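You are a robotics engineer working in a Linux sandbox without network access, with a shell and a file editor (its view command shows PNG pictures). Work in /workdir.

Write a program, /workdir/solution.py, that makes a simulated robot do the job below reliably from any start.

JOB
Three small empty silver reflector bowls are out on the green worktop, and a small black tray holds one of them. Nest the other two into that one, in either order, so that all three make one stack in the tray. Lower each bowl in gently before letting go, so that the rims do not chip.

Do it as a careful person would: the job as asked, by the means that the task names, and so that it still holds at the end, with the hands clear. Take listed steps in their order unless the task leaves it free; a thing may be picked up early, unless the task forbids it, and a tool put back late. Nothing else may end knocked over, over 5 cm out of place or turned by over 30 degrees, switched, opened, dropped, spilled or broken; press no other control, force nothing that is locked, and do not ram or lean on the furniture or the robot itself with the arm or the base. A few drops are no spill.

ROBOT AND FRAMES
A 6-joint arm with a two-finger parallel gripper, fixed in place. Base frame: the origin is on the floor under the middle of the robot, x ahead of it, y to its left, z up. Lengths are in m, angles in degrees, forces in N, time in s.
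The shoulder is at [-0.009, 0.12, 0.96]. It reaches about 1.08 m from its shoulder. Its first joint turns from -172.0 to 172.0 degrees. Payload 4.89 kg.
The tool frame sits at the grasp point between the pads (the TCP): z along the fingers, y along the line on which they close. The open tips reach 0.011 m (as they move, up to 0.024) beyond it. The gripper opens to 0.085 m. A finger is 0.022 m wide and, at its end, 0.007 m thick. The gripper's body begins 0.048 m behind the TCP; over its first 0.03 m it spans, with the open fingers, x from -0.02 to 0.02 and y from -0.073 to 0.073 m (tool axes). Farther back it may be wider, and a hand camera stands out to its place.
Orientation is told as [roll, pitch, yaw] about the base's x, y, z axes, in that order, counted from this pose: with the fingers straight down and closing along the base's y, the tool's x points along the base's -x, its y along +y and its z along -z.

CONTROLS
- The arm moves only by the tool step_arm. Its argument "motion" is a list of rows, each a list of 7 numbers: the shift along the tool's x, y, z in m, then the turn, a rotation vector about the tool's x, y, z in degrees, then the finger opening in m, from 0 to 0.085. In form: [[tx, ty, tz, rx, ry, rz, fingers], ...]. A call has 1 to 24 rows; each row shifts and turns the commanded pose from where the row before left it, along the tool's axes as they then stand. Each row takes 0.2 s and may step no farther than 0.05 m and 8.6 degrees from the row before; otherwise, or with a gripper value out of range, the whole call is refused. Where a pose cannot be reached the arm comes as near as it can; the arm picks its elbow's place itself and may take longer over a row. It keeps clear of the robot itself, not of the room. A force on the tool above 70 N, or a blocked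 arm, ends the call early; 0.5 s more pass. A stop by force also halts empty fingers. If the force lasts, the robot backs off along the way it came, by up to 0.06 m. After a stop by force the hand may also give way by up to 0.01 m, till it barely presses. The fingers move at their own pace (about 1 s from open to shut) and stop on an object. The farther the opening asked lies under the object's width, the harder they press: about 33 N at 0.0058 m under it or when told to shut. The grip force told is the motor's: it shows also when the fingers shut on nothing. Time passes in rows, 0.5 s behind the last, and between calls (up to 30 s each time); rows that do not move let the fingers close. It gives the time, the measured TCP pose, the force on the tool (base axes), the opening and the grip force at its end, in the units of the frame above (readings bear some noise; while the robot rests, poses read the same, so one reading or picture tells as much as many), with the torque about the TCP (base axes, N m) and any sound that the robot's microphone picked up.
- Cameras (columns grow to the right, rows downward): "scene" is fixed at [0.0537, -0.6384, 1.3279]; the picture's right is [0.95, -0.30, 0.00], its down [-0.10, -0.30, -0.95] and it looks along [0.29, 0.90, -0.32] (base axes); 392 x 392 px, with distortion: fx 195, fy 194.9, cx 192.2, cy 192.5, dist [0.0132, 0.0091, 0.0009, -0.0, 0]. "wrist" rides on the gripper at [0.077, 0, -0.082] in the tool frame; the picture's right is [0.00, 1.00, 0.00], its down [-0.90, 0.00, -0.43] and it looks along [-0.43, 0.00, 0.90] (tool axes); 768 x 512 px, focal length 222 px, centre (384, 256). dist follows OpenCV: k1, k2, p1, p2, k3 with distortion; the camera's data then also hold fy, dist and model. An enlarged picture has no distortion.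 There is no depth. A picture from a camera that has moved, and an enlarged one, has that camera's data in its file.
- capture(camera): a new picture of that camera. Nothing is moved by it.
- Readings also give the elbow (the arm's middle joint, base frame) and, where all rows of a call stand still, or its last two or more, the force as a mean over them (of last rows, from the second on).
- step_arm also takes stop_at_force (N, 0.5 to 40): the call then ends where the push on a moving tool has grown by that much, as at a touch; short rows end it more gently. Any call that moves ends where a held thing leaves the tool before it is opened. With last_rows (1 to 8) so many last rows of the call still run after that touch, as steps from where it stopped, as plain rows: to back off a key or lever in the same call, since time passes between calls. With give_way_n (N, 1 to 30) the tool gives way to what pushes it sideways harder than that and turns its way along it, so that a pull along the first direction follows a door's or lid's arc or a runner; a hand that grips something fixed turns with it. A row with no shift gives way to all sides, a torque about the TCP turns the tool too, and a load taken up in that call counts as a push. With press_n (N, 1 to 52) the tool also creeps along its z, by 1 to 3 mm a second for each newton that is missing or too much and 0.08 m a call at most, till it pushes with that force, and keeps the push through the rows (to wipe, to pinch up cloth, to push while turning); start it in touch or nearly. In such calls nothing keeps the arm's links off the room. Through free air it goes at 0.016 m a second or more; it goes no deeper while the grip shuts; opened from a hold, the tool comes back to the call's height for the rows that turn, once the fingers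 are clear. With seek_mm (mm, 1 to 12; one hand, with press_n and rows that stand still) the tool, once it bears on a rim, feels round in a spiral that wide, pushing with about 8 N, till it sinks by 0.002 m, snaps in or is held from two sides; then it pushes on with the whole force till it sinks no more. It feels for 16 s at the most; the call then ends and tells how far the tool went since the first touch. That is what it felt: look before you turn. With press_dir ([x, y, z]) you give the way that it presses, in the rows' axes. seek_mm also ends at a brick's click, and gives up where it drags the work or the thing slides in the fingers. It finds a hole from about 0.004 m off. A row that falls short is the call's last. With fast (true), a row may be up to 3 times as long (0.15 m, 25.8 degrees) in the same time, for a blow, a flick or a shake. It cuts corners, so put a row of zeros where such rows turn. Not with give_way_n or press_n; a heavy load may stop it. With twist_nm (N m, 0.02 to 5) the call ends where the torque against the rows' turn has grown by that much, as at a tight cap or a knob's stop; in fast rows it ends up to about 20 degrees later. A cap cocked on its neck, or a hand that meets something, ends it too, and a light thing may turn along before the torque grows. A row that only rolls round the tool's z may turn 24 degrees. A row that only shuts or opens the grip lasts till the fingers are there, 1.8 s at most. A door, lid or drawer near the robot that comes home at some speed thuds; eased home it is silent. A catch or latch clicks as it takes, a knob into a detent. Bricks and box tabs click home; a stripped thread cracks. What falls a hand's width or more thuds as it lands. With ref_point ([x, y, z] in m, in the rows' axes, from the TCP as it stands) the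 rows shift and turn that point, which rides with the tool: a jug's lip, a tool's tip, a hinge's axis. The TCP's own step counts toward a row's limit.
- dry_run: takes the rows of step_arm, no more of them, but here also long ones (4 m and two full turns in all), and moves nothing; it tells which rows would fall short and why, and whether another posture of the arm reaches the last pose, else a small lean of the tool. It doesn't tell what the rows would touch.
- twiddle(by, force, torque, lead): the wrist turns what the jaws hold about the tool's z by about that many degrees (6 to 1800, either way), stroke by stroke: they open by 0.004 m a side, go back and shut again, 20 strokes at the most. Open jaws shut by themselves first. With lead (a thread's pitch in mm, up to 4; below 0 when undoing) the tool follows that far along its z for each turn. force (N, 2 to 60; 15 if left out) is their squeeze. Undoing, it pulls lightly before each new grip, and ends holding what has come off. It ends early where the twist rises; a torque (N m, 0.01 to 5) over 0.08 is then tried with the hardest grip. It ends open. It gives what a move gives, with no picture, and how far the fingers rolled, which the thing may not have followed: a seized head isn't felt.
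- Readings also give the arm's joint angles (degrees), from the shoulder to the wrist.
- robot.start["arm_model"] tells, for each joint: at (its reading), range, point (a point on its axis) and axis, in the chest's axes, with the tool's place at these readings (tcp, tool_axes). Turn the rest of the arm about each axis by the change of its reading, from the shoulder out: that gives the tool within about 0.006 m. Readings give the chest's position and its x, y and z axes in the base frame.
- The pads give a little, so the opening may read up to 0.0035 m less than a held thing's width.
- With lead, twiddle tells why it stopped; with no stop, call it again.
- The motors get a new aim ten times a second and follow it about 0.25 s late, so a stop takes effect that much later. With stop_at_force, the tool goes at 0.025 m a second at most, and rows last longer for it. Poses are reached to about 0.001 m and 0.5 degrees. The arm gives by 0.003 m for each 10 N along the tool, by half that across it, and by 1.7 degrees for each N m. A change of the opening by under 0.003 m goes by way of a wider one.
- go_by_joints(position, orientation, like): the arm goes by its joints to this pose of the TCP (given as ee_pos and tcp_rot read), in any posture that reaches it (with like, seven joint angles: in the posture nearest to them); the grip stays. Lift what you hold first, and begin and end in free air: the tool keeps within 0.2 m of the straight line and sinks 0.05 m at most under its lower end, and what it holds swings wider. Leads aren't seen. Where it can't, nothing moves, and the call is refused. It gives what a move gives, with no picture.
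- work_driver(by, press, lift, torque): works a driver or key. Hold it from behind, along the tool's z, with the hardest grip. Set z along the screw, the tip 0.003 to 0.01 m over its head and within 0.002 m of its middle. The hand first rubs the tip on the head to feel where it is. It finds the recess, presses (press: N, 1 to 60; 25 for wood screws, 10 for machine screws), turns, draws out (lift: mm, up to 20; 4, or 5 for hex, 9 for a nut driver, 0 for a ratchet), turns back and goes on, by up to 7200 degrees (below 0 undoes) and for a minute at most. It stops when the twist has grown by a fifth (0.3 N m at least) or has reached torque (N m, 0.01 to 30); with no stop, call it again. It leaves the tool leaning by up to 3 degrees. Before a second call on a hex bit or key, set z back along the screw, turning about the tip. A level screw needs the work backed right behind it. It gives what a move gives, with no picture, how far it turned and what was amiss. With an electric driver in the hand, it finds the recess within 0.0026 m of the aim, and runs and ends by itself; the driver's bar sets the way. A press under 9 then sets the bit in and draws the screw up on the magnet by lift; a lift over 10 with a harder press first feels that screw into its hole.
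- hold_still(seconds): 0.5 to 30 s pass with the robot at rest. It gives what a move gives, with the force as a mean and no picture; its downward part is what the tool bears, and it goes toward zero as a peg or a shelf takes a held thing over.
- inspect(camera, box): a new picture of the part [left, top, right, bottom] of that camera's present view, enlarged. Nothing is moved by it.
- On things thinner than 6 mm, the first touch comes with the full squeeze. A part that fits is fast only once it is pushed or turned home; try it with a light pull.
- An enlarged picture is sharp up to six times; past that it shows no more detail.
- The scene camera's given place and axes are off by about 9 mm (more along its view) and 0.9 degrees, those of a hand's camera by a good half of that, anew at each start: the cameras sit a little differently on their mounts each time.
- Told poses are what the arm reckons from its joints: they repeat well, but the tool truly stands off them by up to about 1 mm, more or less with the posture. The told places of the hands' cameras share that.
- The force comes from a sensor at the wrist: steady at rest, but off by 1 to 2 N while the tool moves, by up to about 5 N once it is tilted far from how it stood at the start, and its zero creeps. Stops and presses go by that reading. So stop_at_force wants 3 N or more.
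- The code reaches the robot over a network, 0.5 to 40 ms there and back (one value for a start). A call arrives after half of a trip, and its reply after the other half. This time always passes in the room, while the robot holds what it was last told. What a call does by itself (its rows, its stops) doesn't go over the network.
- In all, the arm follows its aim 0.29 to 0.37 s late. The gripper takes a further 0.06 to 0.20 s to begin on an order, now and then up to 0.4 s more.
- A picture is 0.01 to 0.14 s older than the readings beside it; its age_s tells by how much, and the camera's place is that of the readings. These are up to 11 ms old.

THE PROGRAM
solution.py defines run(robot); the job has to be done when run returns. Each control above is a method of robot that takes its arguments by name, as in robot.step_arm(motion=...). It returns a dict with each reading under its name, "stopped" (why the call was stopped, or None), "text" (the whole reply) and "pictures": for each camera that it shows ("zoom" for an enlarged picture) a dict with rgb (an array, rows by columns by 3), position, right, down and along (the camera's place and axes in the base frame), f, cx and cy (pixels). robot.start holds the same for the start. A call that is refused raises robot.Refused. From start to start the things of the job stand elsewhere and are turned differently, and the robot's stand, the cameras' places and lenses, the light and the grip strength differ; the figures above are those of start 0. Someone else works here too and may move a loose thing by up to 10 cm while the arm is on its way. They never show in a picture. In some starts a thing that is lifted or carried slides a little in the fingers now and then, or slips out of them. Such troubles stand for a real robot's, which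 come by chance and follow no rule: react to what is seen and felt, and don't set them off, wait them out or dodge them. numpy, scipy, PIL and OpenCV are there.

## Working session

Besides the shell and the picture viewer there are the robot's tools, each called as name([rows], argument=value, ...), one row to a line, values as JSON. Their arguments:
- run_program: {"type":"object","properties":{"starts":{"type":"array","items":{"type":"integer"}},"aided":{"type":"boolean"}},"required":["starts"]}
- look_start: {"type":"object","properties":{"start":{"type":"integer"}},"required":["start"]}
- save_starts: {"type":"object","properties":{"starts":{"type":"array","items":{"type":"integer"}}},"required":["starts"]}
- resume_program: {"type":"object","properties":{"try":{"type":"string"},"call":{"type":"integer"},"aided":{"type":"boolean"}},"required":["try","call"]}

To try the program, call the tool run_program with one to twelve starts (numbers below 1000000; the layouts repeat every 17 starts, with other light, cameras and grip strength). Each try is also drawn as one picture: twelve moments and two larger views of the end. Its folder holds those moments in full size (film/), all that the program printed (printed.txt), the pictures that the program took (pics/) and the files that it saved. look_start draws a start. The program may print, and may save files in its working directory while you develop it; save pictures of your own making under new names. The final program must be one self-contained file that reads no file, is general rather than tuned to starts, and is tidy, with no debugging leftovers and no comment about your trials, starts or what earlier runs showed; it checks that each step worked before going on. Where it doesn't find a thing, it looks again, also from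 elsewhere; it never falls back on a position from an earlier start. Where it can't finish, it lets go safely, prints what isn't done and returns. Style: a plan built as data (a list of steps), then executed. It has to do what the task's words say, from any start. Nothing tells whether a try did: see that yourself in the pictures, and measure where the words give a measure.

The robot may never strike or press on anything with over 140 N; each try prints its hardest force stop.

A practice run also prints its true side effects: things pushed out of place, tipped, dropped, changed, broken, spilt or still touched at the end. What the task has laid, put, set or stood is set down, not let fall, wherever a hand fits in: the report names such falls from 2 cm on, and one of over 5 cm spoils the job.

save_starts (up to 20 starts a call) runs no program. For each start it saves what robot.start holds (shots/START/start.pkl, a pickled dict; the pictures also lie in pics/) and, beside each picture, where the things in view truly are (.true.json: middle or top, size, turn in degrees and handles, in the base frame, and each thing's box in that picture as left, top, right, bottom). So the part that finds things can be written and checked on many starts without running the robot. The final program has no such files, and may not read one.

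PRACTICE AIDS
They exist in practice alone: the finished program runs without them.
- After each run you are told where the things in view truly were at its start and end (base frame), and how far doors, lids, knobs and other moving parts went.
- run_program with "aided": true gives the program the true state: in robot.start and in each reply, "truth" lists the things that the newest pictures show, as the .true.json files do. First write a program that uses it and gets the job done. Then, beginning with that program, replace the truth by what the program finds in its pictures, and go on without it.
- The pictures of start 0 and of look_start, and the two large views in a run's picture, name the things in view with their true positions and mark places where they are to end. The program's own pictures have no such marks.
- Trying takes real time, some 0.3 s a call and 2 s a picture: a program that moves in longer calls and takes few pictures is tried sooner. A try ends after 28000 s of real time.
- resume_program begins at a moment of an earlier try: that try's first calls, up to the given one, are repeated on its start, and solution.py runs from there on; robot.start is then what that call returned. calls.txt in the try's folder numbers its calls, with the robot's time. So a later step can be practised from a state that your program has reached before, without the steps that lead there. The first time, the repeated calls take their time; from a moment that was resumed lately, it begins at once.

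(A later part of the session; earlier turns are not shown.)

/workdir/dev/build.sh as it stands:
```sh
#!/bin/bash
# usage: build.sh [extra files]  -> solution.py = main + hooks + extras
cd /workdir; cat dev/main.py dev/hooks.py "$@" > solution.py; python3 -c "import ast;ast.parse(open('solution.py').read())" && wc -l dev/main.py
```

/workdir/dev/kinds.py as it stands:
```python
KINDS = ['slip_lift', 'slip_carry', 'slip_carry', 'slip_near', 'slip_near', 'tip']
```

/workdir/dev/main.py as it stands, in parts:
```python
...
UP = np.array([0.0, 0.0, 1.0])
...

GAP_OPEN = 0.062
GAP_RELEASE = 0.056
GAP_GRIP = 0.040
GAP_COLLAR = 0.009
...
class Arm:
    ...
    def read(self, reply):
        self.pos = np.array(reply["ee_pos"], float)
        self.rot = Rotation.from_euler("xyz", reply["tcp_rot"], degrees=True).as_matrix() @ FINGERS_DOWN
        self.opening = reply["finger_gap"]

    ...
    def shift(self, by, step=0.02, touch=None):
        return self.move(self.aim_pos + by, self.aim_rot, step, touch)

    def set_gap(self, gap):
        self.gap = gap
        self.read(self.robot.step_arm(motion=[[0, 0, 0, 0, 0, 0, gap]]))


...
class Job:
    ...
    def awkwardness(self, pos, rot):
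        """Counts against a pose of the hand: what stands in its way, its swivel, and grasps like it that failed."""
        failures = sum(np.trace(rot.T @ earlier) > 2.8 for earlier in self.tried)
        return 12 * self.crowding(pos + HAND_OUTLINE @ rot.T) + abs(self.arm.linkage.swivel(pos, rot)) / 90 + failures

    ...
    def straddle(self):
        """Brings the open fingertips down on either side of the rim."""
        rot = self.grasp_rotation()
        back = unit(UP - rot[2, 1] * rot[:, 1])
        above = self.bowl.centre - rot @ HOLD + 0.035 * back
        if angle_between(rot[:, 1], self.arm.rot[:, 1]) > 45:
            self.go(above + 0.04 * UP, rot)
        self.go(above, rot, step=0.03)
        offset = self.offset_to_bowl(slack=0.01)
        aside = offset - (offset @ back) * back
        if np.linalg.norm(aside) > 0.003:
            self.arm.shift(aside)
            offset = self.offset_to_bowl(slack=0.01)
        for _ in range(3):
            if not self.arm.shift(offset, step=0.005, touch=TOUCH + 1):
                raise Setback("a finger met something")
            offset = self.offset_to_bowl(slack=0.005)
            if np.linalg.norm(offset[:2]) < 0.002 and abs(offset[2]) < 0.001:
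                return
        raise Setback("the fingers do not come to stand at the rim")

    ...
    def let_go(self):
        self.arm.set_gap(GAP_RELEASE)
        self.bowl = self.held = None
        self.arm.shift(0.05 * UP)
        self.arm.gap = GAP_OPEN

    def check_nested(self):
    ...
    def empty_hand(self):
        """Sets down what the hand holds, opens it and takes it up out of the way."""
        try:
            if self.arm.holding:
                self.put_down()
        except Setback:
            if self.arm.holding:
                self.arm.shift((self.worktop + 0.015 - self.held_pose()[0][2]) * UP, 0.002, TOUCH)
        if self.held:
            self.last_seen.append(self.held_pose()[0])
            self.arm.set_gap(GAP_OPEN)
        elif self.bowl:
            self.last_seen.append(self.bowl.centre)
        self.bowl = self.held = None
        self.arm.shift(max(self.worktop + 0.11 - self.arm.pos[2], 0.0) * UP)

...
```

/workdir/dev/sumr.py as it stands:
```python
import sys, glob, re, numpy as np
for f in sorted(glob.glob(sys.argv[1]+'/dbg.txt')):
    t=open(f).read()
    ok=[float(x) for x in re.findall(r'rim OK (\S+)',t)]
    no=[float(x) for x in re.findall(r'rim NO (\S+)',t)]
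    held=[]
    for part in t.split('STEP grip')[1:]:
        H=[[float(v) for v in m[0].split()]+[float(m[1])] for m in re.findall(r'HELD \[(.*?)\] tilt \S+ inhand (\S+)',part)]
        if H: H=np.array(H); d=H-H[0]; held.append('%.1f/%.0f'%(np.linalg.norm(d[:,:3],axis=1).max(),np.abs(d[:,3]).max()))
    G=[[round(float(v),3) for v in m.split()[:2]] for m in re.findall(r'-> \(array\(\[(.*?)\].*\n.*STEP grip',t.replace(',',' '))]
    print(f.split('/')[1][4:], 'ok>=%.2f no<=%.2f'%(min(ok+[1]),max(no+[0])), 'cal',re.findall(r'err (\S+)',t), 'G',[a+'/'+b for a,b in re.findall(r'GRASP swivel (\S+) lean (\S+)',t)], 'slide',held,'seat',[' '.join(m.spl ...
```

resume_program(try="009_start123", call=68)

```text
start 123: the program ran to its end; ended at 170 s after 65 calls; force stops 0; side effects: none; picture: runs/014_start123/film.png
truly, at the start (base frame, m): reflector middle [0.5, 0.825, 0.773], turned -15.0 degrees; reflector middle [0.686, 0.615, 0.777], turned -45.0 degrees; reflector middle [0.778, 0.402, 0.773], turned -75.0 degrees
truly, at the end (base frame, m): reflector middle [0.686, 0.614, 0.791], turned -68.0 degrees; reflector middle [0.686, 0.614, 0.777], turned -46.0 degrees; reflector middle [0.686, 0.614, 0.784], turned -61.0 degrees; bit box middle [0.686, 0.615, 0.771], turned -45.0 degrees; yellow-ringed torch plug slider middle [0.866, 0.65, 0.789], slid to 0.0 (shut 0.0, open 0.016); green-ringed torch middle [0.848, 0.757, 0.783], turned -47.0 degrees; unscrewed torch middle [0.771, 0.827, 0.783], turned -44.0 degrees; yellow-ringed torch middle [0.909, 0.696, 0.783], turned 138.0 degrees; yellow-ringed torch switch middle [0.923, 0.713, 0.804], slid to -0.0 (shut 0.0, open 0.005); unscrewed torch middle [0.711, 0.887, 0.783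], turned -49.0 degrees; lens ring middle [0.907, 0.812, 0.791], turned -47.0 degrees; unscrewed torch middle [0.65, 0.947, 0.783], turned -41.0 degrees; wiping cloth middle [1.006, 0.561, 0.761], its own corners [[0.909, 0.558, 0.761], [1.005, 0.474, 0.763], [1.095, 0.56, 0.764], [1.001, 0.645, 0.762]], 100% lying open
truly, parts that move: yellow-ringed torch switch slides from 0 (shut) to 5 (open) mm: -0 at the start, -0 to -0 on the way, -0 at the end; yellow-ringed torch plug slider slides from 0 (shut) to 16 (open) mm: 0 at the start, 0 to 0 on the way, 0 at the end; torch plug slider slides from 0 (shut) to 16 (open) mm: 0 at the start, 0 to 0 on the way, 0 at the end; green-ringed torch plug slider slides from 0 (shut) to 16 (open) mm: 0 at the start, 0 to 0 on the way, 0 at the end
Could not lift bowl 3: the bowl lies badly in the fingers.
All 3 bowls are nested in the tray.
```

```bash
cd /workdir && for r in 012_start116 013_start122; do echo == $r; grep -A7 "GRASP" runs/$r/dbg.txt | grep -v "inspect\|capture\|rim OK" | cut -c1-150 | head -0; awk '/GRASP/{f=1} /SETBACK|STEP grip/{print; f=0} f' runs/$r/dbg.txt | grep -v "inspect\|capture\|rim OK" | cut -c1-160 | head -36; done
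```

```text
== 012_start116
[  42.9]   GRASP swivel -30 lean 39 cpu 0.0
[  50.8]    #7 step 10  [0.6843, 0.6492, 0.8292] [-0.9, -39.0, 16.1] F [-0.4, 0.2, 0.8] gap 0.0625 0.0  
[  50.8]   sight [0.695  0.652  0.7802] -> (array([0.6948, 0.6519, 0.7798]), 'tilt 59.6 az -165', False) cpu 0.1
[  53.5]    #9 step 9 4.0 [0.685, 0.6491, 0.7952] [-1.0, -39.0, 16.2] F [-0.5, 0.7, 2.3] gap 0.0625 0.4 stopped in row 9: the force on the tool changed by as mu
[  53.5] SETBACK a finger met something
[  60.1]   GRASP swivel -39 lean 16 cpu 0.0
[  68.5]    #17 step 8  [0.6934, 0.6408, 0.8299] [12.7, -10.0, 5.7] F [0.1, -0.9, 1.1] gap 0.0625 0.2  
[  68.5]   sight [0.6944 0.6518 0.7799] -> (array([0.6945, 0.6522, 0.7794]), 'tilt 60.2 az -165', False) cpu 0.1
[  70.8]    #19 step 9 4.0 [0.6928, 0.6459, 0.8064] [12.6, -10.0, 5.7] F [-0.1, -0.2, 2.2] gap 0.0625 0.0 stopped in row 8: the force on the tool changed by as 
[  70.8] SETBACK a finger met something
[  76.0]   GRASP swivel -30 lean 39 cpu 0.0
[  84.0]    #27 step 10  [0.6821, 0.6492, 0.8269] [-0.8, -39.3, 15.8] F [0.2, 1.1, 0.7] gap 0.0625 0.0  
[  84.0]   sight [0.6939 0.6521 0.7796] -> (array([0.6946, 0.6517, 0.7797]), 'tilt 59.8 az -166', False) cpu 0.1
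[  86.4]    #29 step 8 4.0 [0.6848, 0.6487, 0.7951] [-0.9, -39.2, 15.9] F [0.5, 1.7, 2.4] gap 0.0625 0.1 stopped in row 8: the force on the tool changed by as m
[  86.4] SETBACK a finger met something
[  92.2]   GRASP swivel -39 lean 16 cpu 0.0
[ 100.0]    #37 step 8  [0.6929, 0.6401, 0.8298] [12.7, -9.9, 5.6] F [0.2, -0.2, 0.9] gap 0.0625 0.1  
[ 100.0]   sight [0.6946 0.6519 0.7796] -> (array([0.6948, 0.6517, 0.7797]), 'tilt 60.2 az -165', False) cpu 0.1
[ 102.0]    #39 step 8 4.0 [0.6928, 0.6458, 0.8063] [12.6, -9.9, 5.7] F [0.1, 0.1, 1.8] gap 0.0625 0.0 stopped in row 7: the force on the tool changed by as muc
[ 102.0] SETBACK a finger met something
[ 107.3]   GRASP swivel 150 lean 39 cpu 0.0
[ 118.5]    #47 step 24  [0.6743, 0.6382, 0.8705] [0.6, 35.8, -176.0] F [-0.1, 1.0, 0.6] gap 0.0625 0.1  
[ 119.7]    #48 step 3  [0.6845, 0.6487, 0.8674] [0.8, 39.2, -164.0] F [-0.2, 0.4, 1.0] gap 0.0625 0.0  
[ 119.7]   BOW 0.06
[ 120.9]    #49 step 3  [0.6845, 0.6488, 0.8271] [0.7, 39.2, -164.1] F [0.1, 0.9, 1.1] gap 0.0625 0.0  
[ 120.9]   sight [0.6948 0.6518 0.7792] -> (array([0.6943, 0.652 , 0.7798]), 'tilt 60.3 az -165', False) cpu 0.1
[ 123.2]    #51 step 8 4.0 [0.6835, 0.6494, 0.793] [0.7, 39.2, -164.1] F [0.3, 0.5, 1.0] gap 0.0625 0.0  
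[ 123.2]   sight [0.6943 0.652  0.7798] -> (array([0.6945, 0.6517, 0.7794]), 'tilt 60.3 az -165', False) cpu 0.1
[ 123.2] STEP grip bowl 2
[ 156.8]   GRASP swivel 0 lean 7 cpu 0.1
[ 158.5]    #83 step 4  [0.5261, 0.6217, 0.8383] [-0.1, -7.0, 52.9] F [0.6, 0.2, 1.2] gap 0.0619 0.0  
[ 158.5]   sight [0.5272 0.6226 0.7865] -> (array([0.5273, 0.6226, 0.7865]), 'tilt 0.1 az -150', False) cpu 0.1
[ 160.9]    #85 step 8 4.0 [0.5268, 0.6209, 0.8033] [0.0, -6.9, 52.9] F [0.9, -0.2, 0.6] gap 0.0619 0.1  
[ 160.9]   sight [0.5273 0.6226 0.7865] -> (array([0.5273, 0.6227, 0.7863]), 'tilt 0.0 az -164', False) cpu 0.1
[ 160.9] STEP grip bowl 3
== 013_start122
[  62.9]   GRASP swivel 122 lean 10 cpu 0.0
[  74.5]    #14 step 24  [0.6717, 0.5309, 0.8777] [3.0, -6.8, 102.5] F [0.4, 0.0, 0.7] gap 0.0619 0.1  
[  76.8]    #15 step 9  [0.6735, 0.5322, 0.8666] [4.1, -9.3, 162.4] F [0.6, -0.7, 1.4] gap 0.0619 0.0  
[  78.0]    #16 step 3  [0.6732, 0.532, 0.8265] [4.1, -9.3, 162.4] F [0.3, -0.1, 1.0] gap 0.0619 0.2  
[  78.0]   sight [0.6699 0.5288 0.7737] -> (array([0.67  , 0.5316, 0.7792]), 'tilt 60.1 az -17', False) cpu 0.1
[  80.4]    #18 step 8 4.0 [0.6734, 0.5319, 0.798] [4.1, -9.3, 162.4] F [1.2, -0.6, 1.8] gap 0.0619 0.4 stopped in row 8: the force on the tool changed by as mu
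[  80.4] SETBACK a finger met something
[  87.9]   GRASP swivel -59 lean 25 cpu 0.0
[  97.4]    #26 step 13  [0.6776, 0.5327, 0.871] [-3.9, 24.4, -18.5] F [0.6, -1.1, 2.2] gap 0.0619 0.1  
[  98.6]    #27 step 3  [0.6776, 0.5326, 0.8313] [-4.0, 24.4, -18.4] F [0.5, -0.6, 2.8] gap 0.0619 0.1  
[  98.6]   sight [0.6696 0.5317 0.7807] -> (array([0.67  , 0.5311, 0.7751]), 'tilt 58.6 az -14', False) cpu 0.2
[ 101.2]    #29 step 10 4.0 [0.6774, 0.5304, 0.798] [-3.9, 24.4, -18.4] F [0.8, -0.8, 1.5] gap 0.0619 0.0 stopped in row 10: the force on the tool changed by as
[ 101.2] SETBACK a finger met something
[ 107.6]   GRASP swivel -59 lean 25 cpu 0.0
[ 117.3]    #37 step 13  [0.6771, 0.5326, 0.8697] [-4.3, 24.5, -18.7] F [0.6, -0.8, 2.1] gap 0.0619 0.0  
[ 118.5]    #38 step 3  [0.6769, 0.5328, 0.83] [-4.3, 24.5, -18.6] F [0.3, -0.5, 1.1] gap 0.0619 0.1  
[ 118.5]   sight [0.6697 0.5318 0.7795] -> (array([0.6697, 0.5318, 0.7784]), 'tilt 59.6 az -14', False) cpu 0.2
[ 121.0]    #40 step 9 4.0 [0.6766, 0.5311, 0.7938] [-4.3, 24.5, -18.6] F [0.2, -1.5, 1.8] gap 0.0619 0.0  
[ 121.0]       rim NO 0.47 
[ 121.0]   sight [0.6697 0.5318 0.7784] -> None cpu 0.1
[ 121.0] SETBACK the bowl is no longer there
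[ 127.6]   GRASP swivel 121 lean 25 cpu 0.0
[ 138.2]    #49 step 20  [0.6764, 0.5332, 0.8716] [4.2, -24.4, 161.5] F [0.1, -0.6, 2.4] gap 0.0619 0.0  
[ 139.4]    #50 step 3  [0.6765, 0.5329, 0.8318] [4.2, -24.4, 161.4] F [0.7, -0.4, 1.7] gap 0.0619 0.0  
[ 139.4]   sight [0.6696 0.532  0.7803] -> (array([0.67  , 0.5316, 0.7794]), 'tilt 60.0 az -16', False) cpu 0.1
[ 142.0]    #52 step 9 4.0 [0.6775, 0.5309, 0.7938] [4.2, -24.4, 161.4] F [0.2, -0.6, 1.5] gap 0.0619 0.0  
[ 142.0]   sight [0.67   0.5316 0.7794] -> (array([0.6697, 0.5318, 0.7794]), 'tilt 59.8 az -16', False) cpu 0.1
[ 143.1]    #54 step 2 4.0 [0.6773, 0.5299, 0.7951] [4.2, -24.4, 161.4] F [1.0, -0.4, 1.8] gap 0.0619 0.1  
[ 143.1]   sight [0.6697 0.5318 0.7794] -> (array([0.6701, 0.5317, 0.7792]), 'tilt 59.5 az -16', False) cpu 0.1
[ 143.1] STEP grip bowl 2
[ 146.8] SETBACK the place is out of reach
[ 171.7]   GRASP swivel 0 lean 7 cpu 0.1
[ 173.5]    #75 step 4  [0.73, 0.5294, 0.8387] [0.0, -7.0, 38.5] F [1.3, 0.3, 0.3] gap 0.0624 0.1  
[ 173.5]   sight [0.7313 0.5307 0.7863] -> (array([0.7315, 0.5309, 0.7863]), 'tilt 0.1 az -164', False) cpu 0.1
[ 176.0]    #77 step 9 4.0 [0.7302, 0.5297, 0.8022] [0.0, -6.9, 38.5] F [0.9, 0.6, -0.2] gap 0.0624 0.1  
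[ 176.0]   sight [0.7315 0.5309 0.7863] -> (array([0.7313, 0.5307, 0.7859]), 'tilt 0.0 az 118', False) cpu 0.1
```

```bash
cd /workdir && python3 - <<'E'
p='dev/main.py'; s=open(p).read()
def rep(a,b,n=1):
    global s
    assert s.count(a)==n,(s.count(a),a)
    s=s.replace(a,b)
rep("GAP_OPEN = 0.062\nGAP_RELEASE = 0.056\n","GAP_OPEN = 0.056\n")
rep("""        self.arm.set_gap(GAP_RELEASE)
        self.bowl = self.held = None
        self.arm.shift(0.05 * UP)
        self.arm.gap = GAP_OPEN
""","""        self.arm.set_gap(GAP_OPEN)
        self.bowl = self.held = None
        self.arm.shift(0.05 * UP)
""")
rep("if np.linalg.norm(aside) > 0.003:","if np.linalg.norm(aside) > 0.002:")
rep("/ 90 + failures","/ 90 + 3 * failures")
open(p,'w').write(s)
E
echo "KINDS = ['slip_lift', 'slip_carry', 'slip_near', 'tip', 'moved_bowl', 'moved_tray', 'slide', 'slide']" > dev/kinds.py
dev/build.sh dev/inject.py dev/kinds.py
```

```text
839 dev/main.py
```

run_program(starts=[500126,500127,500128,500129,500130,500131,500132,500133,500134,500135,500136,500137])

```text
start 500126: the program ran to its end; ended at 108 s after 101 calls; force stops 0; side effects: none; picture: runs/015_start500126/film.png
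truly, at the start (base frame, m): reflector middle [0.622, 0.68, 0.773], turned -88.0 degrees; reflector middle [0.686, 0.615, 0.777], turned -45.0 degrees; reflector middle [0.895, 0.499, 0.773], turned -104.0 degrees
truly, at the end (base frame, m): reflector middle [0.686, 0.616, 0.784], turned -79.0 degrees; reflector middle [0.686, 0.616, 0.777], turned -45.0 degrees; reflector middle [0.686, 0.616, 0.791], turned -91.0 degrees; bit box middle [0.686, 0.615, 0.771], turned -45.0 degrees; green-ringed torch middle [0.848, 0.757, 0.783], turned -47.0 degrees; unscrewed torch middle [0.771, 0.827, 0.783], turned -44.0 degrees; yellow-ringed torch middle [0.909, 0.696, 0.783], turned 138.0 degrees; yellow-ringed torch switch middle [0.923, 0.713, 0.804], slid to -0.0 (shut 0.0, open 0.005); unscrewed torch middle [0.711, 0.887, 0.783], turned -49.0 degrees; lens ring middle [0.907, 0.812, 0.791], turned -47.0 degrees; lens ring middle [0.962, 0.756, 0.791], turned 138.0 degrees; unscrewed torch middle [0.65, 0.947, 0.783], turned -41.0 degrees; wiping cloth middle [1.006, 0.561, 0.761], its own corners [[0.909, 0.558, 0.761], [1.005, 0.474, 0.763], [1.095, 0.56, 0.764], [1.001, 0.645, 0.762]], 100% lying open
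truly, parts that move: yellow-ringed torch switch slides from 0 (shut) to 5 (open) mm: -0 at the start, -0 to -0 on the way, -0 at the end; yellow-ringed torch plug slider slides from 0 (shut) to 16 (open) mm: 0 at the start, 0 to 0 on the way, 0 at the end; green-ringed torch plug slider slides from 0 (shut) to 16 (open) mm: 0 at the start, 0 to 0 on the way, 0 at the end; torch plug slider slides from 0 (shut) to 16 (open) mm: 0 at the start, 0 to 0 on the way, 0 at the end
Could not lower bowl 2 into the stack: slipped.
All 3 bowls are nested in the tray.

start 500127: the program ran to its end; ended at 87 s after 80 calls; force stops 0; side effects: none; picture: runs/015_start500127/film.png
truly, at the start (base frame, m): reflector middle [0.5, 0.825, 0.773], turned -15.0 degrees; reflector middle [0.686, 0.615, 0.777], turned -45.0 degrees; reflector middle [0.778, 0.402, 0.773], turned -75.0 degrees
truly, at the end (base frame, m): reflector middle [0.687, 0.616, 0.792], turned -76.0 degrees; reflector middle [0.687, 0.616, 0.777], turned -48.0 degrees; reflector middle [0.687, 0.616, 0.784], turned -62.0 degrees; bit box middle [0.686, 0.615, 0.771], turned -45.0 degrees; green-ringed torch middle [0.848, 0.757, 0.783], turned -47.0 degrees; unscrewed torch middle [0.771, 0.827, 0.783], turned -44.0 degrees; yellow-ringed torch middle [0.909, 0.696, 0.783], turned 138.0 degrees; yellow-ringed torch switch middle [0.923, 0.713, 0.804], slid to -0.0 (shut 0.0, open 0.005); unscrewed torch middle [0.711, 0.887, 0.783], turned -49.0 degrees; lens ring middle [0.907, 0.812, 0.791], turned -47.0 degrees; unscrewed torch middle [0.65, 0.947, 0.783], turned -41.0 degrees; wiping cloth middle [1.006, 0.561, 0.761], its own corners [[0.909, 0.558, 0.761], [1.005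, 0.474, 0.763], [1.095, 0.56, 0.764], [1.001, 0.645, 0.762]], 100% lying open; lens ring middle [0.817, 1.001, 0.767], turned -45.0 degrees
truly, parts that move: yellow-ringed torch switch slides from 0 (shut) to 5 (open) mm: -0 at the start, -0 to -0 on the way, -0 at the end; tester power switch turns from -12 (shut) to 12 (open) degrees: -12 at the start, -12 to -12 on the way, -12 at the end; green-ringed torch plug slider slides from 0 (shut) to 16 (open) mm: 0 at the start, 0 to 0 on the way, 0 at the end; yellow-ringed torch plug slider slides from 0 (shut) to 16 (open) mm: 0 at the start, 0 to 0 on the way, 0 at the end; torch plug slider slides from 0 (shut) to 16 (open) mm: 0 at the start, 0 to 0 on the way, 0 at the end
All 3 bowls are nested in the tray.

start 500128: the program ran to its end; ended at 132 s after 117 calls; force stops 0; side effects: none; picture: runs/015_start500128/film.png
truly, at the start (base frame, m): reflector middle [0.746, 0.586, 0.773], turned 121.0 degrees; reflector middle [0.651, 0.58, 0.777], turned -45.0 degrees; reflector middle [0.555, 0.561, 0.773], turned 161.0 degrees
truly, at the end (base frame, m): reflector middle [0.651, 0.58, 0.784], turned 159.0 degrees; reflector middle [0.651, 0.58, 0.777], turned -45.0 degrees; reflector middle [0.651, 0.58, 0.792], turned 137.0 degrees; bit box middle [0.651, 0.58, 0.771], turned -45.0 degrees; green-ringed torch middle [0.813, 0.721, 0.783], turned -47.0 degrees; unscrewed torch middle [0.735, 0.792, 0.783], turned -44.0 degrees; yellow-ringed torch middle [0.873, 0.661, 0.783], turned 138.0 degrees; yellow-ringed torch switch middle [0.888, 0.677, 0.804], slid to -0.0 (shut 0.0, open 0.005); unscrewed torch middle [0.675, 0.852, 0.783], turned -49.0 degrees; lens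 ring middle [0.872, 0.776, 0.791], turned -47.0 degrees; lens ring middle [0.927, 0.721, 0.791], turned 138.0 degrees; unscrewed torch middle [0.615, 0.912, 0.783], turned -41.0 degrees; wiping cloth middle [0.97, 0.525, 0.761], its own corners [[0.874, 0.522, 0.761], [0.969, 0.439, 0.763], [1.059, 0.525, 0.764], [0.966, 0.609, 0.762]], 100% lying open; lens ring middle [0.781, 0.965, 0.767], turned -45.0 degrees
truly, parts that move: green-ringed torch plug slider slides from 0 (shut) to 16 (open) mm: 0 at the start, 0 to 0 on the way, 0 at the end; yellow-ringed torch plug slider slides from 0 (shut) to 16 (open) mm: 0 at the start, 0 to 0 on the way, 0 at the end; yellow-ringed torch switch slides from 0 (shut) to 5 (open) mm: -0 at the start, -0 to -0 on the way, -0 at the end
Could not carry bowl 2 to the tray: the arm was stopped on its way.
Could not carry bowl 2 to the tray: the place is out of reach.
All 3 bowls are nested in the tray.

start 500129: the program ran to its end; ended at 104 s after 101 calls; force stops 0; side effects: none; picture: runs/015_start500129/film.png
truly, at the start (base frame, m): reflector middle [0.44, 0.933, 0.773], turned 121.0 degrees; reflector middle [0.615, 0.615, 0.777], turned -45.0 degrees; reflector middle [0.665, 0.472, 0.773], turned -176.0 degrees
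truly, at the end (base frame, m): reflector middle [0.615, 0.616, 0.792], turned 33.0 degrees; reflector middle [0.615, 0.616, 0.777], turned -45.0 degrees; reflector middle [0.615, 0.616, 0.784], turned -167.0 degrees; bit box middle [0.615, 0.615, 0.771], turned -45.0 degrees; green-ringed torch middle [0.777, 0.757, 0.783], turned -47.0 degrees; unscrewed torch middle [0.7, 0.827, 0.783], turned -44.0 degrees; yellow-ringed torch middle [0.838, 0.696, 0.783], turned 138.0 degrees; unscrewed torch middle [0.64, 0.887, 0.783], turned -49.0 degrees; lens ring middle [0.836, 0.812, 0.791], turned -47.0 degrees; lens ring middle [0.892, 0.756, 0.791], turned 138.0 degrees; unscrewed torch middle [0.58, 0.947, 0.783], turned -41.0 degrees; wiping cloth middle [0.935, 0.561, 0.761], its own corners [[0.839, 0.558, 0.761], [0.934, 0.474, 0.763], [1.024, 0.56, 0.764], [0.93, 0.645, 0.762]], 100% lying open
truly, parts that move: yellow-ringed torch plug slider slides from 0 (shut) to 16 (open) mm: 0 at the start, 0 to 0 on the way, 0 at the end; green-ringed torch plug slider slides from 0 (shut) to 16 (open) mm: 0 at the start, 0 to 0 on the way, 0 at the end; tester power switch turns from -12 (shut) to 12 (open) degrees: -12 at the start, -12 to -12 on the way, -12 at the end
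Could not carry bowl 3 to the tray: the arm was stopped on its way.
All 3 bowls are nested in the tray.

start 500130: the program ran to its end; ended at 208 s after 168 calls; force stops 0; side effects: none; picture: runs/015_start500130/film.png
truly, at the start (base frame, m): reflector middle [0.481, 0.666, 0.773], turned -169.0 degrees; reflector middle [0.615, 0.544, 0.777], turned -45.0 degrees; reflector middle [0.622, 0.378, 0.773], turned 66.0 degrees
truly, at the end (base frame, m): reflector middle [0.616, 0.546, 0.791], turned -112.0 degrees; reflector middle [0.616, 0.545, 0.777], turned -46.0 degrees; reflector middle [0.616, 0.545, 0.784], turned 69.0 degrees; bit box middle [0.615, 0.545, 0.771], turned -45.0 degrees; green-ringed torch middle [0.777, 0.686, 0.783], turned -47.0 degrees; unscrewed torch middle [0.7, 0.757, 0.783], turned -44.0 degrees; yellow-ringed torch middle [0.838, 0.626, 0.783], turned 138.0 degrees; unscrewed torch middle [0.64, 0.817, 0.783], turned -49.0 degrees; lens ring middle [0.836, 0.741, 0.791], turned -47.0 degrees; lens ring middle [0.892, 0.685, 0.791], turned 138.0 degrees; unscrewed torch middle [0.58, 0.877, 0.783], turned -41.0 degrees; wiping cloth middle [0.935, 0.49, 0.761], its own corners [[0.839, 0.487, 0.761], [0.934, 0.404, 0.763], [1.024, 0.49, 0.764], [0.93, 0.574, 0.762]], 100% lying open; lens ring middle [0.746, 0.93, 0.767], turned -45.0 degrees
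truly, parts that move: yellow-ringed torch plug slider slides from 0 (shut) to 16 (open) mm: 0 at the start, 0 to 0 on the way, 0 at the end; yellow-ringed torch switch slides from 0 (shut) to 5 (open) mm: -0 at the start, -0 to -0 on the way, -0 at the end; green-ringed torch plug slider slides from 0 (shut) to 16 (open) mm: 0 at the start, 0 to 0 on the way, 0 at the end; tester power switch turns from -12 (shut) to 12 (open) degrees: -12 at the start, -12 to -12 on the way, -12 at the end; torch plug slider slides from 0 (shut) to 16 (open) mm: 0 at the start, 0 to 0 on the way, 0 at the end
Could not lift bowl 3: the bowl did not come up.
Could not lift bowl 3: the bowl lies badly in the fingers.
All 3 bowls are nested in the tray.

start 500131: the program ran to its end; ended at 100 s after 96 calls; force stops 0; side effects: none; picture: runs/015_start500131/film.png
truly, at the start (base frame, m): reflector middle [0.592, 0.535, 0.773], turned 65.0 degrees; reflector middle [0.65, 0.58, 0.777], turned -45.0 degrees; reflector middle [0.692, 0.649, 0.773], turned 56.0 degrees
truly, at the end (base frame, m): reflector middle [0.649, 0.58, 0.791], turned 76.0 degrees; reflector middle [0.649, 0.58, 0.777], turned -44.0 degrees; reflector middle [0.649, 0.58, 0.784], turned 52.0 degrees; bit box middle [0.65, 0.58, 0.771], turned -45.0 degrees; green-ringed torch middle [0.813, 0.722, 0.783], turned -47.0 degrees; unscrewed torch middle [0.735, 0.792, 0.783], turned -44.0 degrees; yellow-ringed torch middle [0.873, 0.661, 0.783], turned 138.0 degrees; yellow-ringed torch switch middle [0.887, 0.678, 0.804], slid to -0.0 (shut 0.0, open 0.005); unscrewed torch middle [0.675, 0.852, 0.783], turned -49.0 degrees; lens ring middle [0.871, 0.777, 0.791], turned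 -47.0 degrees; lens ring middle [0.927, 0.721, 0.791], turned 138.0 degrees; unscrewed torch middle [0.615, 0.912, 0.783], turned -41.0 degrees; wiping cloth middle [0.97, 0.526, 0.761], its own corners [[0.874, 0.523, 0.761], [0.969, 0.439, 0.763], [1.059, 0.525, 0.764], [0.965, 0.61, 0.762]], 100% lying open
truly, parts that move: green-ringed torch plug slider slides from 0 (shut) to 16 (open) mm: 0 at the start, 0 to 0 on the way, 0 at the end; torch plug slider slides from 0 (shut) to 16 (open) mm: 0 at the start, 0 to 0 on the way, 0 at the end; yellow-ringed torch switch slides from 0 (shut) to 5 (open) mm: -0 at the start, -0 to -0 on the way, -0 at the end; yellow-ringed torch plug slider slides from 0 (shut) to 16 (open) mm: 0 at the start, 0 to 0 on the way, 0 at the end; tester power switch turns from -12 (shut) to 12 (open) degrees: -12 at the start, -12 to -12 on the way, -12 at the end
Could not lift bowl 3: the bowl lies badly in the fingers.
All 3 bowls are nested in the tray.

start 500132: the program ran to its end; ended at 98 s after 95 calls; force stops 0; side effects: none; picture: runs/015_start500132/film.png
truly, at the start (base frame, m): reflector middle [0.532, 0.807, 0.773], turned -119.0 degrees; reflector middle [0.651, 0.651, 0.777], turned -45.0 degrees; reflector middle [0.727, 0.492, 0.773], turned -14.0 degrees
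truly, at the end (base frame, m): reflector middle [0.649, 0.65, 0.792], turned -122.0 degrees; reflector middle [0.649, 0.65, 0.777], turned -45.0 degrees; reflector middle [0.649, 0.65, 0.784], turned 26.0 degrees; bit box middle [0.65, 0.65, 0.771], turned -45.0 degrees; green-ringed torch middle [0.813, 0.792, 0.783], turned -47.0 degrees; unscrewed torch middle [0.735, 0.863, 0.783], turned -44.0 degrees; yellow-ringed torch middle [0.873, 0.732, 0.783], turned 138.0 degrees; unscrewed torch middle [0.675, 0.923, 0.783], turned -49.0 degrees; lens ring middle [0.872, 0.847, 0.791], turned -47.0 degrees; lens ring middle [0.927, 0.792, 0.791], turned 138.0 degrees; unscrewed torch middle [0.615, 0.983, 0.783], turned -41.0 degrees; wiping cloth middle [0.97, 0.596, 0.761], its own corners [[0.874, 0.593, 0.761], [0.969, 0.51, 0.763], [1.059, 0.596, 0.764], [0.966, 0.68, 0.762]], 100% lying open
truly, parts that move: yellow-ringed torch plug slider slides from 0 (shut) to 16 (open) mm: 0 at the start, 0 to 0 on the way, 0 at the end; green-ringed torch plug slider slides from 0 (shut) to 16 (open) mm: 0 at the start, 0 to 0 on the way, 0 at the end; yellow-ringed torch switch slides from 0 (shut) to 5 (open) mm: -0 at the start, -0 to -0 on the way, -0 at the end; torch plug slider slides from 0 (shut) to 16 (open) mm: 0 at the start, 0 to 0 on the way, 0 at the end; tester power switch turns from -12 (shut) to 12 (open) degrees: -12 at the start, -12 to -12 on the way, -12 at the end
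Could not lift bowl 2: the bowl did not come up.
All 3 bowls are nested in the tray.

start 500133: the program ran to its end; ended at 119 s after 104 calls; force stops 0; side effects: none; picture: runs/015_start500133/film.png
truly, at the start (base frame, m): reflector middle [0.379, 0.899, 0.773], turned 50.0 degrees; reflector middle [0.58, 0.58, 0.777], turned -45.0 degrees; reflector middle [0.481, 0.505, 0.773], turned -175.0 degrees; bit box middle [0.58, 0.58, 0.771], turned -45.0 degrees
truly, at the end (base frame, m): reflector middle [0.581, 0.581, 0.791], turned 28.0 degrees; reflector middle [0.581, 0.581, 0.777], turned -42.0 degrees; reflector middle [0.582, 0.581, 0.784], turned -142.0 degrees; bit box middle [0.58, 0.58, 0.771], turned -45.0 degrees; green-ringed torch middle [0.742, 0.721, 0.783], turned -47.0 degrees; unscrewed torch middle [0.665, 0.792, 0.783], turned -44.0 degrees; yellow-ringed torch middle [0.803, 0.661, 0.783], turned 138.0 degrees; unscrewed torch middle [0.605, 0.852, 0.783], turned -49.0 degrees; lens ring middle [0.801, 0.776, 0.791], turned -47.0 degrees; unscrewed torch middle [0.544, 0.912, 0.783], turned -41.0 degrees; wiping cloth middle [0.9, 0.525, 0.761], its own corners [[0.803, 0.522, 0.761], [0.899, 0.439, 0.763], [0.989, 0.525, 0.764], [0.895, 0.609, 0.762]], 100% lying open; lens ring middle [0.711, 0.965, 0.767], turned -45.0 degrees
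truly, parts that move: yellow-ringed torch plug slider slides from 0 (shut) to 16 (open) mm: 0 at the start, 0 to 0 on the way, 0 at the end; torch plug slider slides from 0 (shut) to 16 (open) mm: 0 at the start, 0 to 0 on the way, 0 at the end; green-ringed torch plug slider slides from 0 (shut) to 16 (open) mm: 0 at the start, 0 to 0 on the way, 0 at the end
Could not lift bowl 2: the bowl did not come up.
All 3 bowls are nested in the tray.

start 500134: the program ran to its end; ended at 108 s after 100 calls; force stops 0; side effects: none; picture: runs/015_start500134/film.png
truly, at the start (base frame, m): reflector middle [0.564, 0.614, 0.773], turned -119.0 degrees; reflector middle [0.65, 0.58, 0.777], turned -45.0 degrees; reflector middle [0.788, 0.339, 0.773], turned -167.0 degrees
truly, at the end (base frame, m): reflector middle [0.65, 0.58, 0.784], turned -86.0 degrees; reflector middle [0.65, 0.58, 0.777], turned -45.0 degrees; reflector middle [0.65, 0.58, 0.79], turned -176.0 degrees; bit box middle [0.65, 0.58, 0.771], turned -45.0 degrees; green-ringed torch middle [0.813, 0.722, 0.783], turned -47.0 degrees; unscrewed torch middle [0.735, 0.792, 0.783], turned -44.0 degrees; yellow-ringed torch middle [0.873, 0.661, 0.783], turned 138.0 degrees; yellow-ringed torch switch middle [0.887, 0.678, 0.804], slid to -0.0 (shut 0.0, open 0.005); unscrewed torch middle [0.675, 0.852, 0.783], turned -49.0 degrees; lens ring middle [0.871, 0.777, 0.791], turned -47.0 degrees; lens ring middle [0.927, 0.721, 0.791], turned 138.0 degrees; unscrewed torch middle [0.615, 0.912, 0.783], turned -41.0 degrees; wiping cloth middle [0.97, 0.526, 0.761], its own corners [[0.874, 0.523, 0.761], [0.969, 0.439, 0.763], [1.059, 0.525, 0.764], [0.965, 0.61,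 0.762]], 100% lying open; lens ring middle [0.781, 0.966, 0.767], turned -45.0 degrees
truly, parts that move: yellow-ringed torch plug slider slides from 0 (shut) to 16 (open) mm: 0 at the start, 0 to 0 on the way, 0 at the end; yellow-ringed torch switch slides from 0 (shut) to 5 (open) mm: -0 at the start, -0 to -0 on the way, -0 at the end; green-ringed torch plug slider slides from 0 (shut) to 16 (open) mm: 0 at the start, 0 to 0 on the way, 0 at the end
Could not carry bowl 3 to the tray: the stack is not as it was.
All 3 bowls are nested in the tray.

start 500135: the program ran to its end; ended at 146 s after 140 calls; force stops 0; side effects: none; picture: runs/015_start500135/film.png
truly, at the start (base frame, m): reflector middle [0.482, 0.601, 0.773], turned -100.0 degrees; reflector middle [0.651, 0.58, 0.777], turned -45.0 degrees; reflector middle [0.817, 0.272, 0.773], turned 44.0 degrees
truly, at the end (base frame, m): reflector middle [0.65, 0.581, 0.784], turned -158.0 degrees; reflector middle [0.65, 0.581, 0.777], turned -44.0 degrees; reflector middle [0.65, 0.581, 0.791], turned 67.0 degrees; bit box middle [0.651, 0.58, 0.771], turned -45.0 degrees; green-ringed torch middle [0.813, 0.721, 0.783], turned -47.0 degrees; unscrewed torch middle [0.735, 0.792, 0.783], turned -44.0 degrees; yellow-ringed torch middle [0.873, 0.661, 0.783], turned 138.0 degrees; yellow-ringed torch switch middle [0.888, 0.677, 0.804], slid to -0.0 (shut 0.0, open 0.005); unscrewed torch middle [0.675, 0.852, 0.783], turned -49.0 degrees; lens ring middle [0.872, 0.776, 0.791], turned -47.0 degrees; lens ring middle [0.927, 0.721, 0.791], turned 138.0 degrees; unscrewed torch middle [0.615, 0.912, 0.783], turned -41.0 degrees; wiping cloth middle [0.97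, 0.525, 0.761], its own corners [[0.874, 0.522, 0.761], [0.969, 0.439, 0.763], [1.059, 0.525, 0.764], [0.966, 0.609, 0.762]], 100% lying open
truly, parts that move: yellow-ringed torch plug slider slides from 0 (shut) to 16 (open) mm: 0 at the start, 0 to 0 on the way, 0 at the end; yellow-ringed torch switch slides from 0 (shut) to 5 (open) mm: -0 at the start, -0 to -0 on the way, -0 at the end; green-ringed torch plug slider slides from 0 (shut) to 16 (open) mm: 0 at the start, 0 to 0 on the way, 0 at the end
Could not lower bowl 2 into the stack: the bowl does not sit in the stack.
Could not lower bowl 2 into the stack: the bowl does not sit in the stack.
All 3 bowls are nested in the tray.

start 500136: the program ran to its end; ended at 89 s after 85 calls; force stops 0; side effects: none; picture: runs/015_start500136/film.png
truly, at the start (base frame, m): reflector middle [0.436, 0.766, 0.773], turned 26.0 degrees; reflector middle [0.721, 0.58, 0.777], turned -45.0 degrees; reflector middle [0.912, 0.406, 0.773], turned 26.0 degrees
truly, at the end (base frame, m): reflector middle [0.72, 0.579, 0.79], turned 2.0 degrees; reflector middle [0.72, 0.579, 0.777], turned -44.0 degrees; reflector middle [0.72, 0.579, 0.783], turned 46.0 degrees; bit box middle [0.721, 0.58, 0.771], turned -45.0 degrees; green-ringed torch middle [0.884, 0.721, 0.783], turned -47.0 degrees; unscrewed torch middle [0.806, 0.792, 0.783], turned -44.0 degrees; yellow-ringed torch middle [0.944, 0.661, 0.783], turned 138.0 degrees; yellow-ringed torch switch middle [0.958, 0.677, 0.804], slid to -0.0 (shut 0.0, open 0.005); unscrewed torch middle [0.746, 0.852, 0.783], turned -49.0 degrees; lens ring middle [0.942, 0.776, 0.791], turned -47.0 degrees; lens ring middle [0.998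, 0.721, 0.791], turned 138.0 degrees; unscrewed torch middle [0.686, 0.912, 0.783], turned -41.0 degrees; wiping cloth middle [1.041, 0.525, 0.761], its own corners [[0.945, 0.522, 0.761], [1.04, 0.439, 0.763], [1.13, 0.525, 0.764], [1.036, 0.609, 0.762]], 100% lying open; lens ring middle [0.852, 0.965, 0.767], turned -45.0 degrees
truly, parts that move: yellow-ringed torch switch slides from 0 (shut) to 5 (open) mm: -0 at the start, -0 to -0 on the way, -0 at the end; yellow-ringed torch plug slider slides from 0 (shut) to 16 (open) mm: 0 at the start, 0 to 0 on the way, 0 at the end; green-ringed torch plug slider slides from 0 (shut) to 16 (open) mm: 0 at the start, 0 to 0 on the way, 0 at the end; tester power switch turns from -12 (shut) to 12 (open) degrees: -12 at the start, -12 to -12 on the way, -12 at the end; torch plug slider slides from 0 (shut) to 16 (open) mm: 0 at the start, 0 to 0 on the way, 0 at the end
All 3 bowls are nested in the tray.

start 500137: the program ran to its end; ended at 77 s after 76 calls; force stops 0; side effects: none; picture: runs/015_start500137/film.png
truly, at the start (base frame, m): reflector middle [0.527, 0.622, 0.773], turned 102.0 degrees; reflector middle [0.721, 0.58, 0.777], turned -45.0 degrees; reflector middle [0.687, 0.665, 0.773], turned 5.0 degrees
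truly, at the end (base frame, m): reflector middle [0.722, 0.58, 0.79], turned 90.0 degrees; reflector middle [0.721, 0.58, 0.777], turned -45.0 degrees; reflector middle [0.722, 0.58, 0.783], turned 0.0 degrees; bit box middle [0.721, 0.58, 0.771], turned -45.0 degrees; green-ringed torch middle [0.884, 0.721, 0.783], turned -47.0 degrees; unscrewed torch middle [0.806, 0.792, 0.783], turned -44.0 degrees; yellow-ringed torch middle [0.944, 0.661, 0.783], turned 138.0 degrees; yellow-ringed torch switch middle [0.958, 0.677, 0.804], slid to -0.0 (shut 0.0, open 0.005); unscrewed torch middle [0.746, 0.852, 0.783], turned -49.0 degrees; lens ring middle [0.942, 0.776, 0.791], turned -47.0 degrees; lens ring middle [0.998, 0.721, 0.791], turned 138.0 degrees; unscrewed torch middle [0.686, 0.912, 0.783], turned -41.0 degrees; wiping cloth middle [1.041, 0.525, 0.761], its own corners [[0.945, 0.522, 0.761], [1.04, 0.439, 0.763], [1.13, 0.525, 0.764], [1.036, 0.609, 0.762]], 100% lying open; lens ring middle [0.852, 0.965, 0.767], turned -45.0 degrees
truly, parts that move: yellow-ringed torch plug slider slides from 0 (shut) to 16 (open) mm: 0 at the start, 0 to 0 on the way, 0 at the end; yellow-ringed torch switch slides from 0 (shut) to 5 (open) mm: -0 at the start, -0 to -0 on the way, -0 at the end; torch plug slider slides from 0 (shut) to 16 (open) mm: 0 at the start, 0 to 0 on the way, 0 at the end; green-ringed torch plug slider slides from 0 (shut) to 16 (open) mm: 0 at the start, 0 to 0 on the way, 0 at the end; tester power switch turns from -12 (shut) to 12 (open) degrees: -12 at the start, -12 to -12 on the way, -12 at the end
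All 3 bowls are nested in the tray.
```

```bash
cd /workdir; python3 dev/sumr.py 'runs/015*' | cut -c1-520; awk '/INJECT/{f=1} f' runs/015_start500135/dbg.txt | grep -v "inspect\|capture\|rim OK" | cut -c1-170 | head -64
```

```text
start500126 ok>=0.75 no<=0.00 cal ['0.182'] G ['-75/0', '90/0', '0/21'] slide ['0.8/0', '0.9/0', '0.4/0'] seat ['0.3 0.9 0.1', '-0.3 0.3 -0.2'] L ['1 -0.3 0.0', '2 7.2 0.1', '3 14.1 0.4'] ['slip_near 2 0.042 az 132', 'slipped'] 
start500127 ok>=0.75 no<=0.00 cal ['0.260'] G ['0/0', '45/14'] slide ['0.5/0', '0.7/0'] seat ['1.2 0.1 -0.1', '0.5 1.1 -0.1'] L ['2 7.6 0.2', '3 14.3 0.0'] ['slide 3 x -1.3 z 1.3 t -15'] 
start500128 ok>=0.54 no<=0.00 cal ['0.134'] G ['0/0', '-15/25', '-30/7', '0/0'] slide ['0.3/0', '0.3/0', '0.5/0', '0.6/1'] seat ['-0.2 0.2 -0.', '0.4 -0.4 0.2'] L ['1 0.1 0.0', '1 0.0 0.1', '2 7.7 0.2', '3 14.9 0.2'] ['slip_carry 2 0.41', 'the arm was stopped on its way', 'the place is out of reach'] 
start500129 ok>=0.73 no<=0.31 cal ['0.293'] G ['0/0', '0/28', '75/0'] slide ['0.5/0', '0.4/0', '0.7/0'] seat ['0.2 0.7 -0.5', '0. -0. -0.3'] L ['2 7.2 0.0', '2 7.2 0.0', '3 14.6 0.3'] ['slip_carry 3 0.80', 'the arm was stopped on its way'] 
start500130 ok>=0.60 no<=0.33 cal ['0.183'] G ['0/0', '-15/0', '-150/17', '15/0'] slide ['0.8/1', '0.0/0', '0.5/1', '1.0/1'] seat ['0.7 0.1 0.2', '-0.2 1.3 -0.7'] L ['2 7.3 0.2', '2 7.4 0.2', '2 7.4 0.2', '3 14.1 0.5'] ['slip_lift 3', 'the bowl did not come up', 'the bowl lies badly in the fingers'] 
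start500131 ok>=0.77 no<=0.00 cal ['0.319'] G ['0/7', '15/0', '0/21'] slide ['0.8/0', '0.5/0', '2.0/1'] seat ['-1.3 -0. -0.2', '0.1 0. -0.1'] L ['2 6.8 0.2', '2 7.1 0.2', '3 14.3 0.3'] ['slide 3 x -0.1 z 5.6 t -17', 'the bowl lies badly in the fingers'] 
start500132 ok>=0.69 no<=0.00 cal ['0.231'] G ['0/0', '-30/0', '0/7'] slide ['0.0/0', '0.6/0', '1.2/1'] seat ['-0.4 0.3 -0.1', '-0.9 -0. -0.4'] L ['1 0.1 0.1', '2 7.3 0.2', '3 14.7 0.4'] ['slip_lift 2', 'the bowl did not come up'] 
start500133 ok>=0.65 no<=0.32 cal ['0.189'] G ['0/0', '48/24', '0/14'] slide ['0.0/0', '0.7/1', '0.5/0'] seat ['0. 0.9 2.', '0.8 0.1 -0.6'] L ['1 -0.2 0.2', '2 7.2 0.4', '3 14.0 0.2'] ['slip_lift 2', 'the bowl did not come up'] 
start500134 ok>=0.56 no<=0.31 cal ['0.248'] G ['-45/0', '15/0', '15/0'] slide ['0.7/0', '0.4/0', '0.4/0'] seat ['-0. 0.4 0.', '-0. -0.2 -1.3'] L ['2 7.1 0.3', '2 7.3 0.3', '3 13.2 0.4'] ['moved_tray 3 0.013 az 153', 'the stack is not as it was'] 
start500135 ok>=0.64 no<=0.30 cal ['0.095'] G ['0/0', '45/0', '0/21', '0/0'] slide ['8.2/6', '6.1/2', '0.5/0', '2.2/2'] seat ['-0.3 -0.1 0.2', '-1.5 0.2 0.8'] L ['1 -0.0 0.1', '1 -0.3 0.2', '2 7.3 0.4', '3 14.0 1.8'] ['the bowl does not sit in the stack', 'the bowl does not sit in the stack', 'slide 3 x 0.2 z 1.0 t -11'] 
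start500136 ok>=0.78 no<=0.13 cal ['0.219'] G ['0/14', '0/7'] slide ['0.8/0', '0.5/0'] seat ['-0.5 0.1 -1.', '-0.4 -0.5 -1.2'] L ['2 6.4 0.5', '3 12.8 0.2'] ['moved_tray 3 0.053 az 150'] 
start500137 ok>=0.80 no<=0.24 cal ['0.114'] G ['0/7', '0/7'] slide ['0.5/0', '0.5/0'] seat ['0.3 0.2 -0.9', '-0.2 0.1 -0.7'] L ['2 6.4 0.4', '3 12.9 0.2'] ['slide 3 x -5.6 z 2.2 t -14'] 
[ 123.8] INJECT slide 3 x 0.2 z 1.0 t -11
[ 125.1]    #121 step 3  [0.8149, 0.2716, 0.8016] [0.2, -11.0, 19.7] F [0.1, 0.1, 0.2] gap 0.0563 0.0  
[ 126.3]    #122 step 1  [0.8149, 0.2716, 0.8016] [0.2, -11.0, 19.7] F [0.1, 0.2, 0.1] gap 0.043 8.5  
[ 126.3]   sight [0.8179 0.2727 0.7849] -> (array([0.8172, 0.2726, 0.7862]), 'tilt 0.0 az 23', False) cpu 0.1
[ 126.3]   HELD [ 0.5  0.1 -1.4] tilt 0.0 inhand 11.0
[ 126.3] STEP lift bowl 3
[ 128.1]    #124 step 5  [0.8146, 0.2713, 0.8471] [0.2, -11.0, 19.7] F [-0.2, 0.5, 0.0] gap 0.043 8.1  
[ 128.1]   sight [0.8169 0.2723 0.8317] -> (array([0.8171, 0.2726, 0.8316]), 'tilt 0.1 az 8', False) cpu 0.2
[ 128.1]   HELD [ 0.2  0.3 -1.3] tilt 0.1 inhand 11.1
[ 128.1] STEP carry bowl 3 to the tray
[ 132.7]    #126 step 19  [0.65, 0.5766, 0.8473] [0.2, -11.2, 44.4] F [-0.1, -0.1, 0.1] gap 0.0427 7.7  
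[ 133.9]    #127 step 3  [0.6704, 0.5966, 0.8473] [0.2, -11.1, 44.4] F [-0.1, -0.3, -0.1] gap 0.0427 7.8  
[ 133.9]   sight [0.6721 0.5989 0.8318] -> (array([0.6713, 0.5979, 0.8336]), 'tilt 2.4 az -161', False) cpu 0.2
[ 133.9]   HELD [ 1.2  0.3 -3.3] tilt 2.4 inhand 9.0
[ 133.9]   sight [0.6523 0.5793 0.7976] -> (array([0.6522, 0.5794, 0.7975]), 'tilt 0.4 az -118', True) cpu 0.1
[ 133.9] STEP lower bowl 3 into the stack
[ 135.5]    #130 step 3  [0.6531, 0.5787, 0.8451] [1.5, -9.1, 44.1] F [0.0, 0.3, 0.4] gap 0.0427 8.2  
[ 135.5]   sight [0.6534 0.5799 0.8314] -> (array([0.6534, 0.5796, 0.8313]), 'tilt 0.3 az -63', True) cpu 0.1
[ 135.5]   HELD [ 1.3  0.1 -3.3] tilt 0.3 inhand 9.1
[ 137.4]    #132 step 6 3.0 [0.6512, 0.5785, 0.8252] [1.5, -9.0, 44.1] F [0.1, -0.3, 0.3] gap 0.0427 8.0  
[ 137.4]   sight [0.6515 0.5794 0.8114] -> (array([0.6514, 0.5794, 0.8116]), 'tilt 0.3 az -52', True) cpu 0.1
[ 137.4]   HELD [ 1.4  0.1 -3.4] tilt 0.3 inhand 9.0
[ 141.5]    #134 step 24 3.0 [0.6505, 0.5787, 0.8192] [1.5, -9.0, 44.1] F [0.0, -0.3, 0.9] gap 0.0427 8.7 stopped in row 17: the force on the tool changed by as much as w
[ 141.5]   sight [0.6507 0.5796 0.8056] -> (array([0.6507, 0.5797, 0.8052]), 'tilt 0.3 az -52', True) cpu 0.2
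[ 141.5]   HELD [ 1.4  0.2 -3.1] tilt 0.3 inhand 9.0
[ 141.5]   SEAT [-1.5  0.2  0.8]
[ 141.5] STEP let go of bowl 3
[ 142.9]    #136 step 1  [0.6505, 0.5787, 0.8192] [1.5, -9.0, 44.1] F [0.3, 0.1, 0.4] gap 0.0563 0.1  
[ 144.3]    #137 step 4  [0.6504, 0.5787, 0.8696] [1.5, -9.0, 44.1] F [0.0, -0.2, 0.3] gap 0.0563 0.2  
[ 144.3] STEP check that bowl 3 is nested
[ 145.5]    #138 step 3  [0.6523, 0.5788, 0.9111] [0.0, -0.2, 44.8] F [-0.1, -0.5, 0.2] gap 0.0563 0.0  
[ 145.5]   sight [0.6612 0.5884 0.7863] -> (array([0.651 , 0.5811, 0.8043]), 'tilt 1.8 az -69', True) cpu 0.2
[ 145.5]   LEVEL 3 rise 14.0 tilt 1.8
[ 145.5] STEP take the hand away
```

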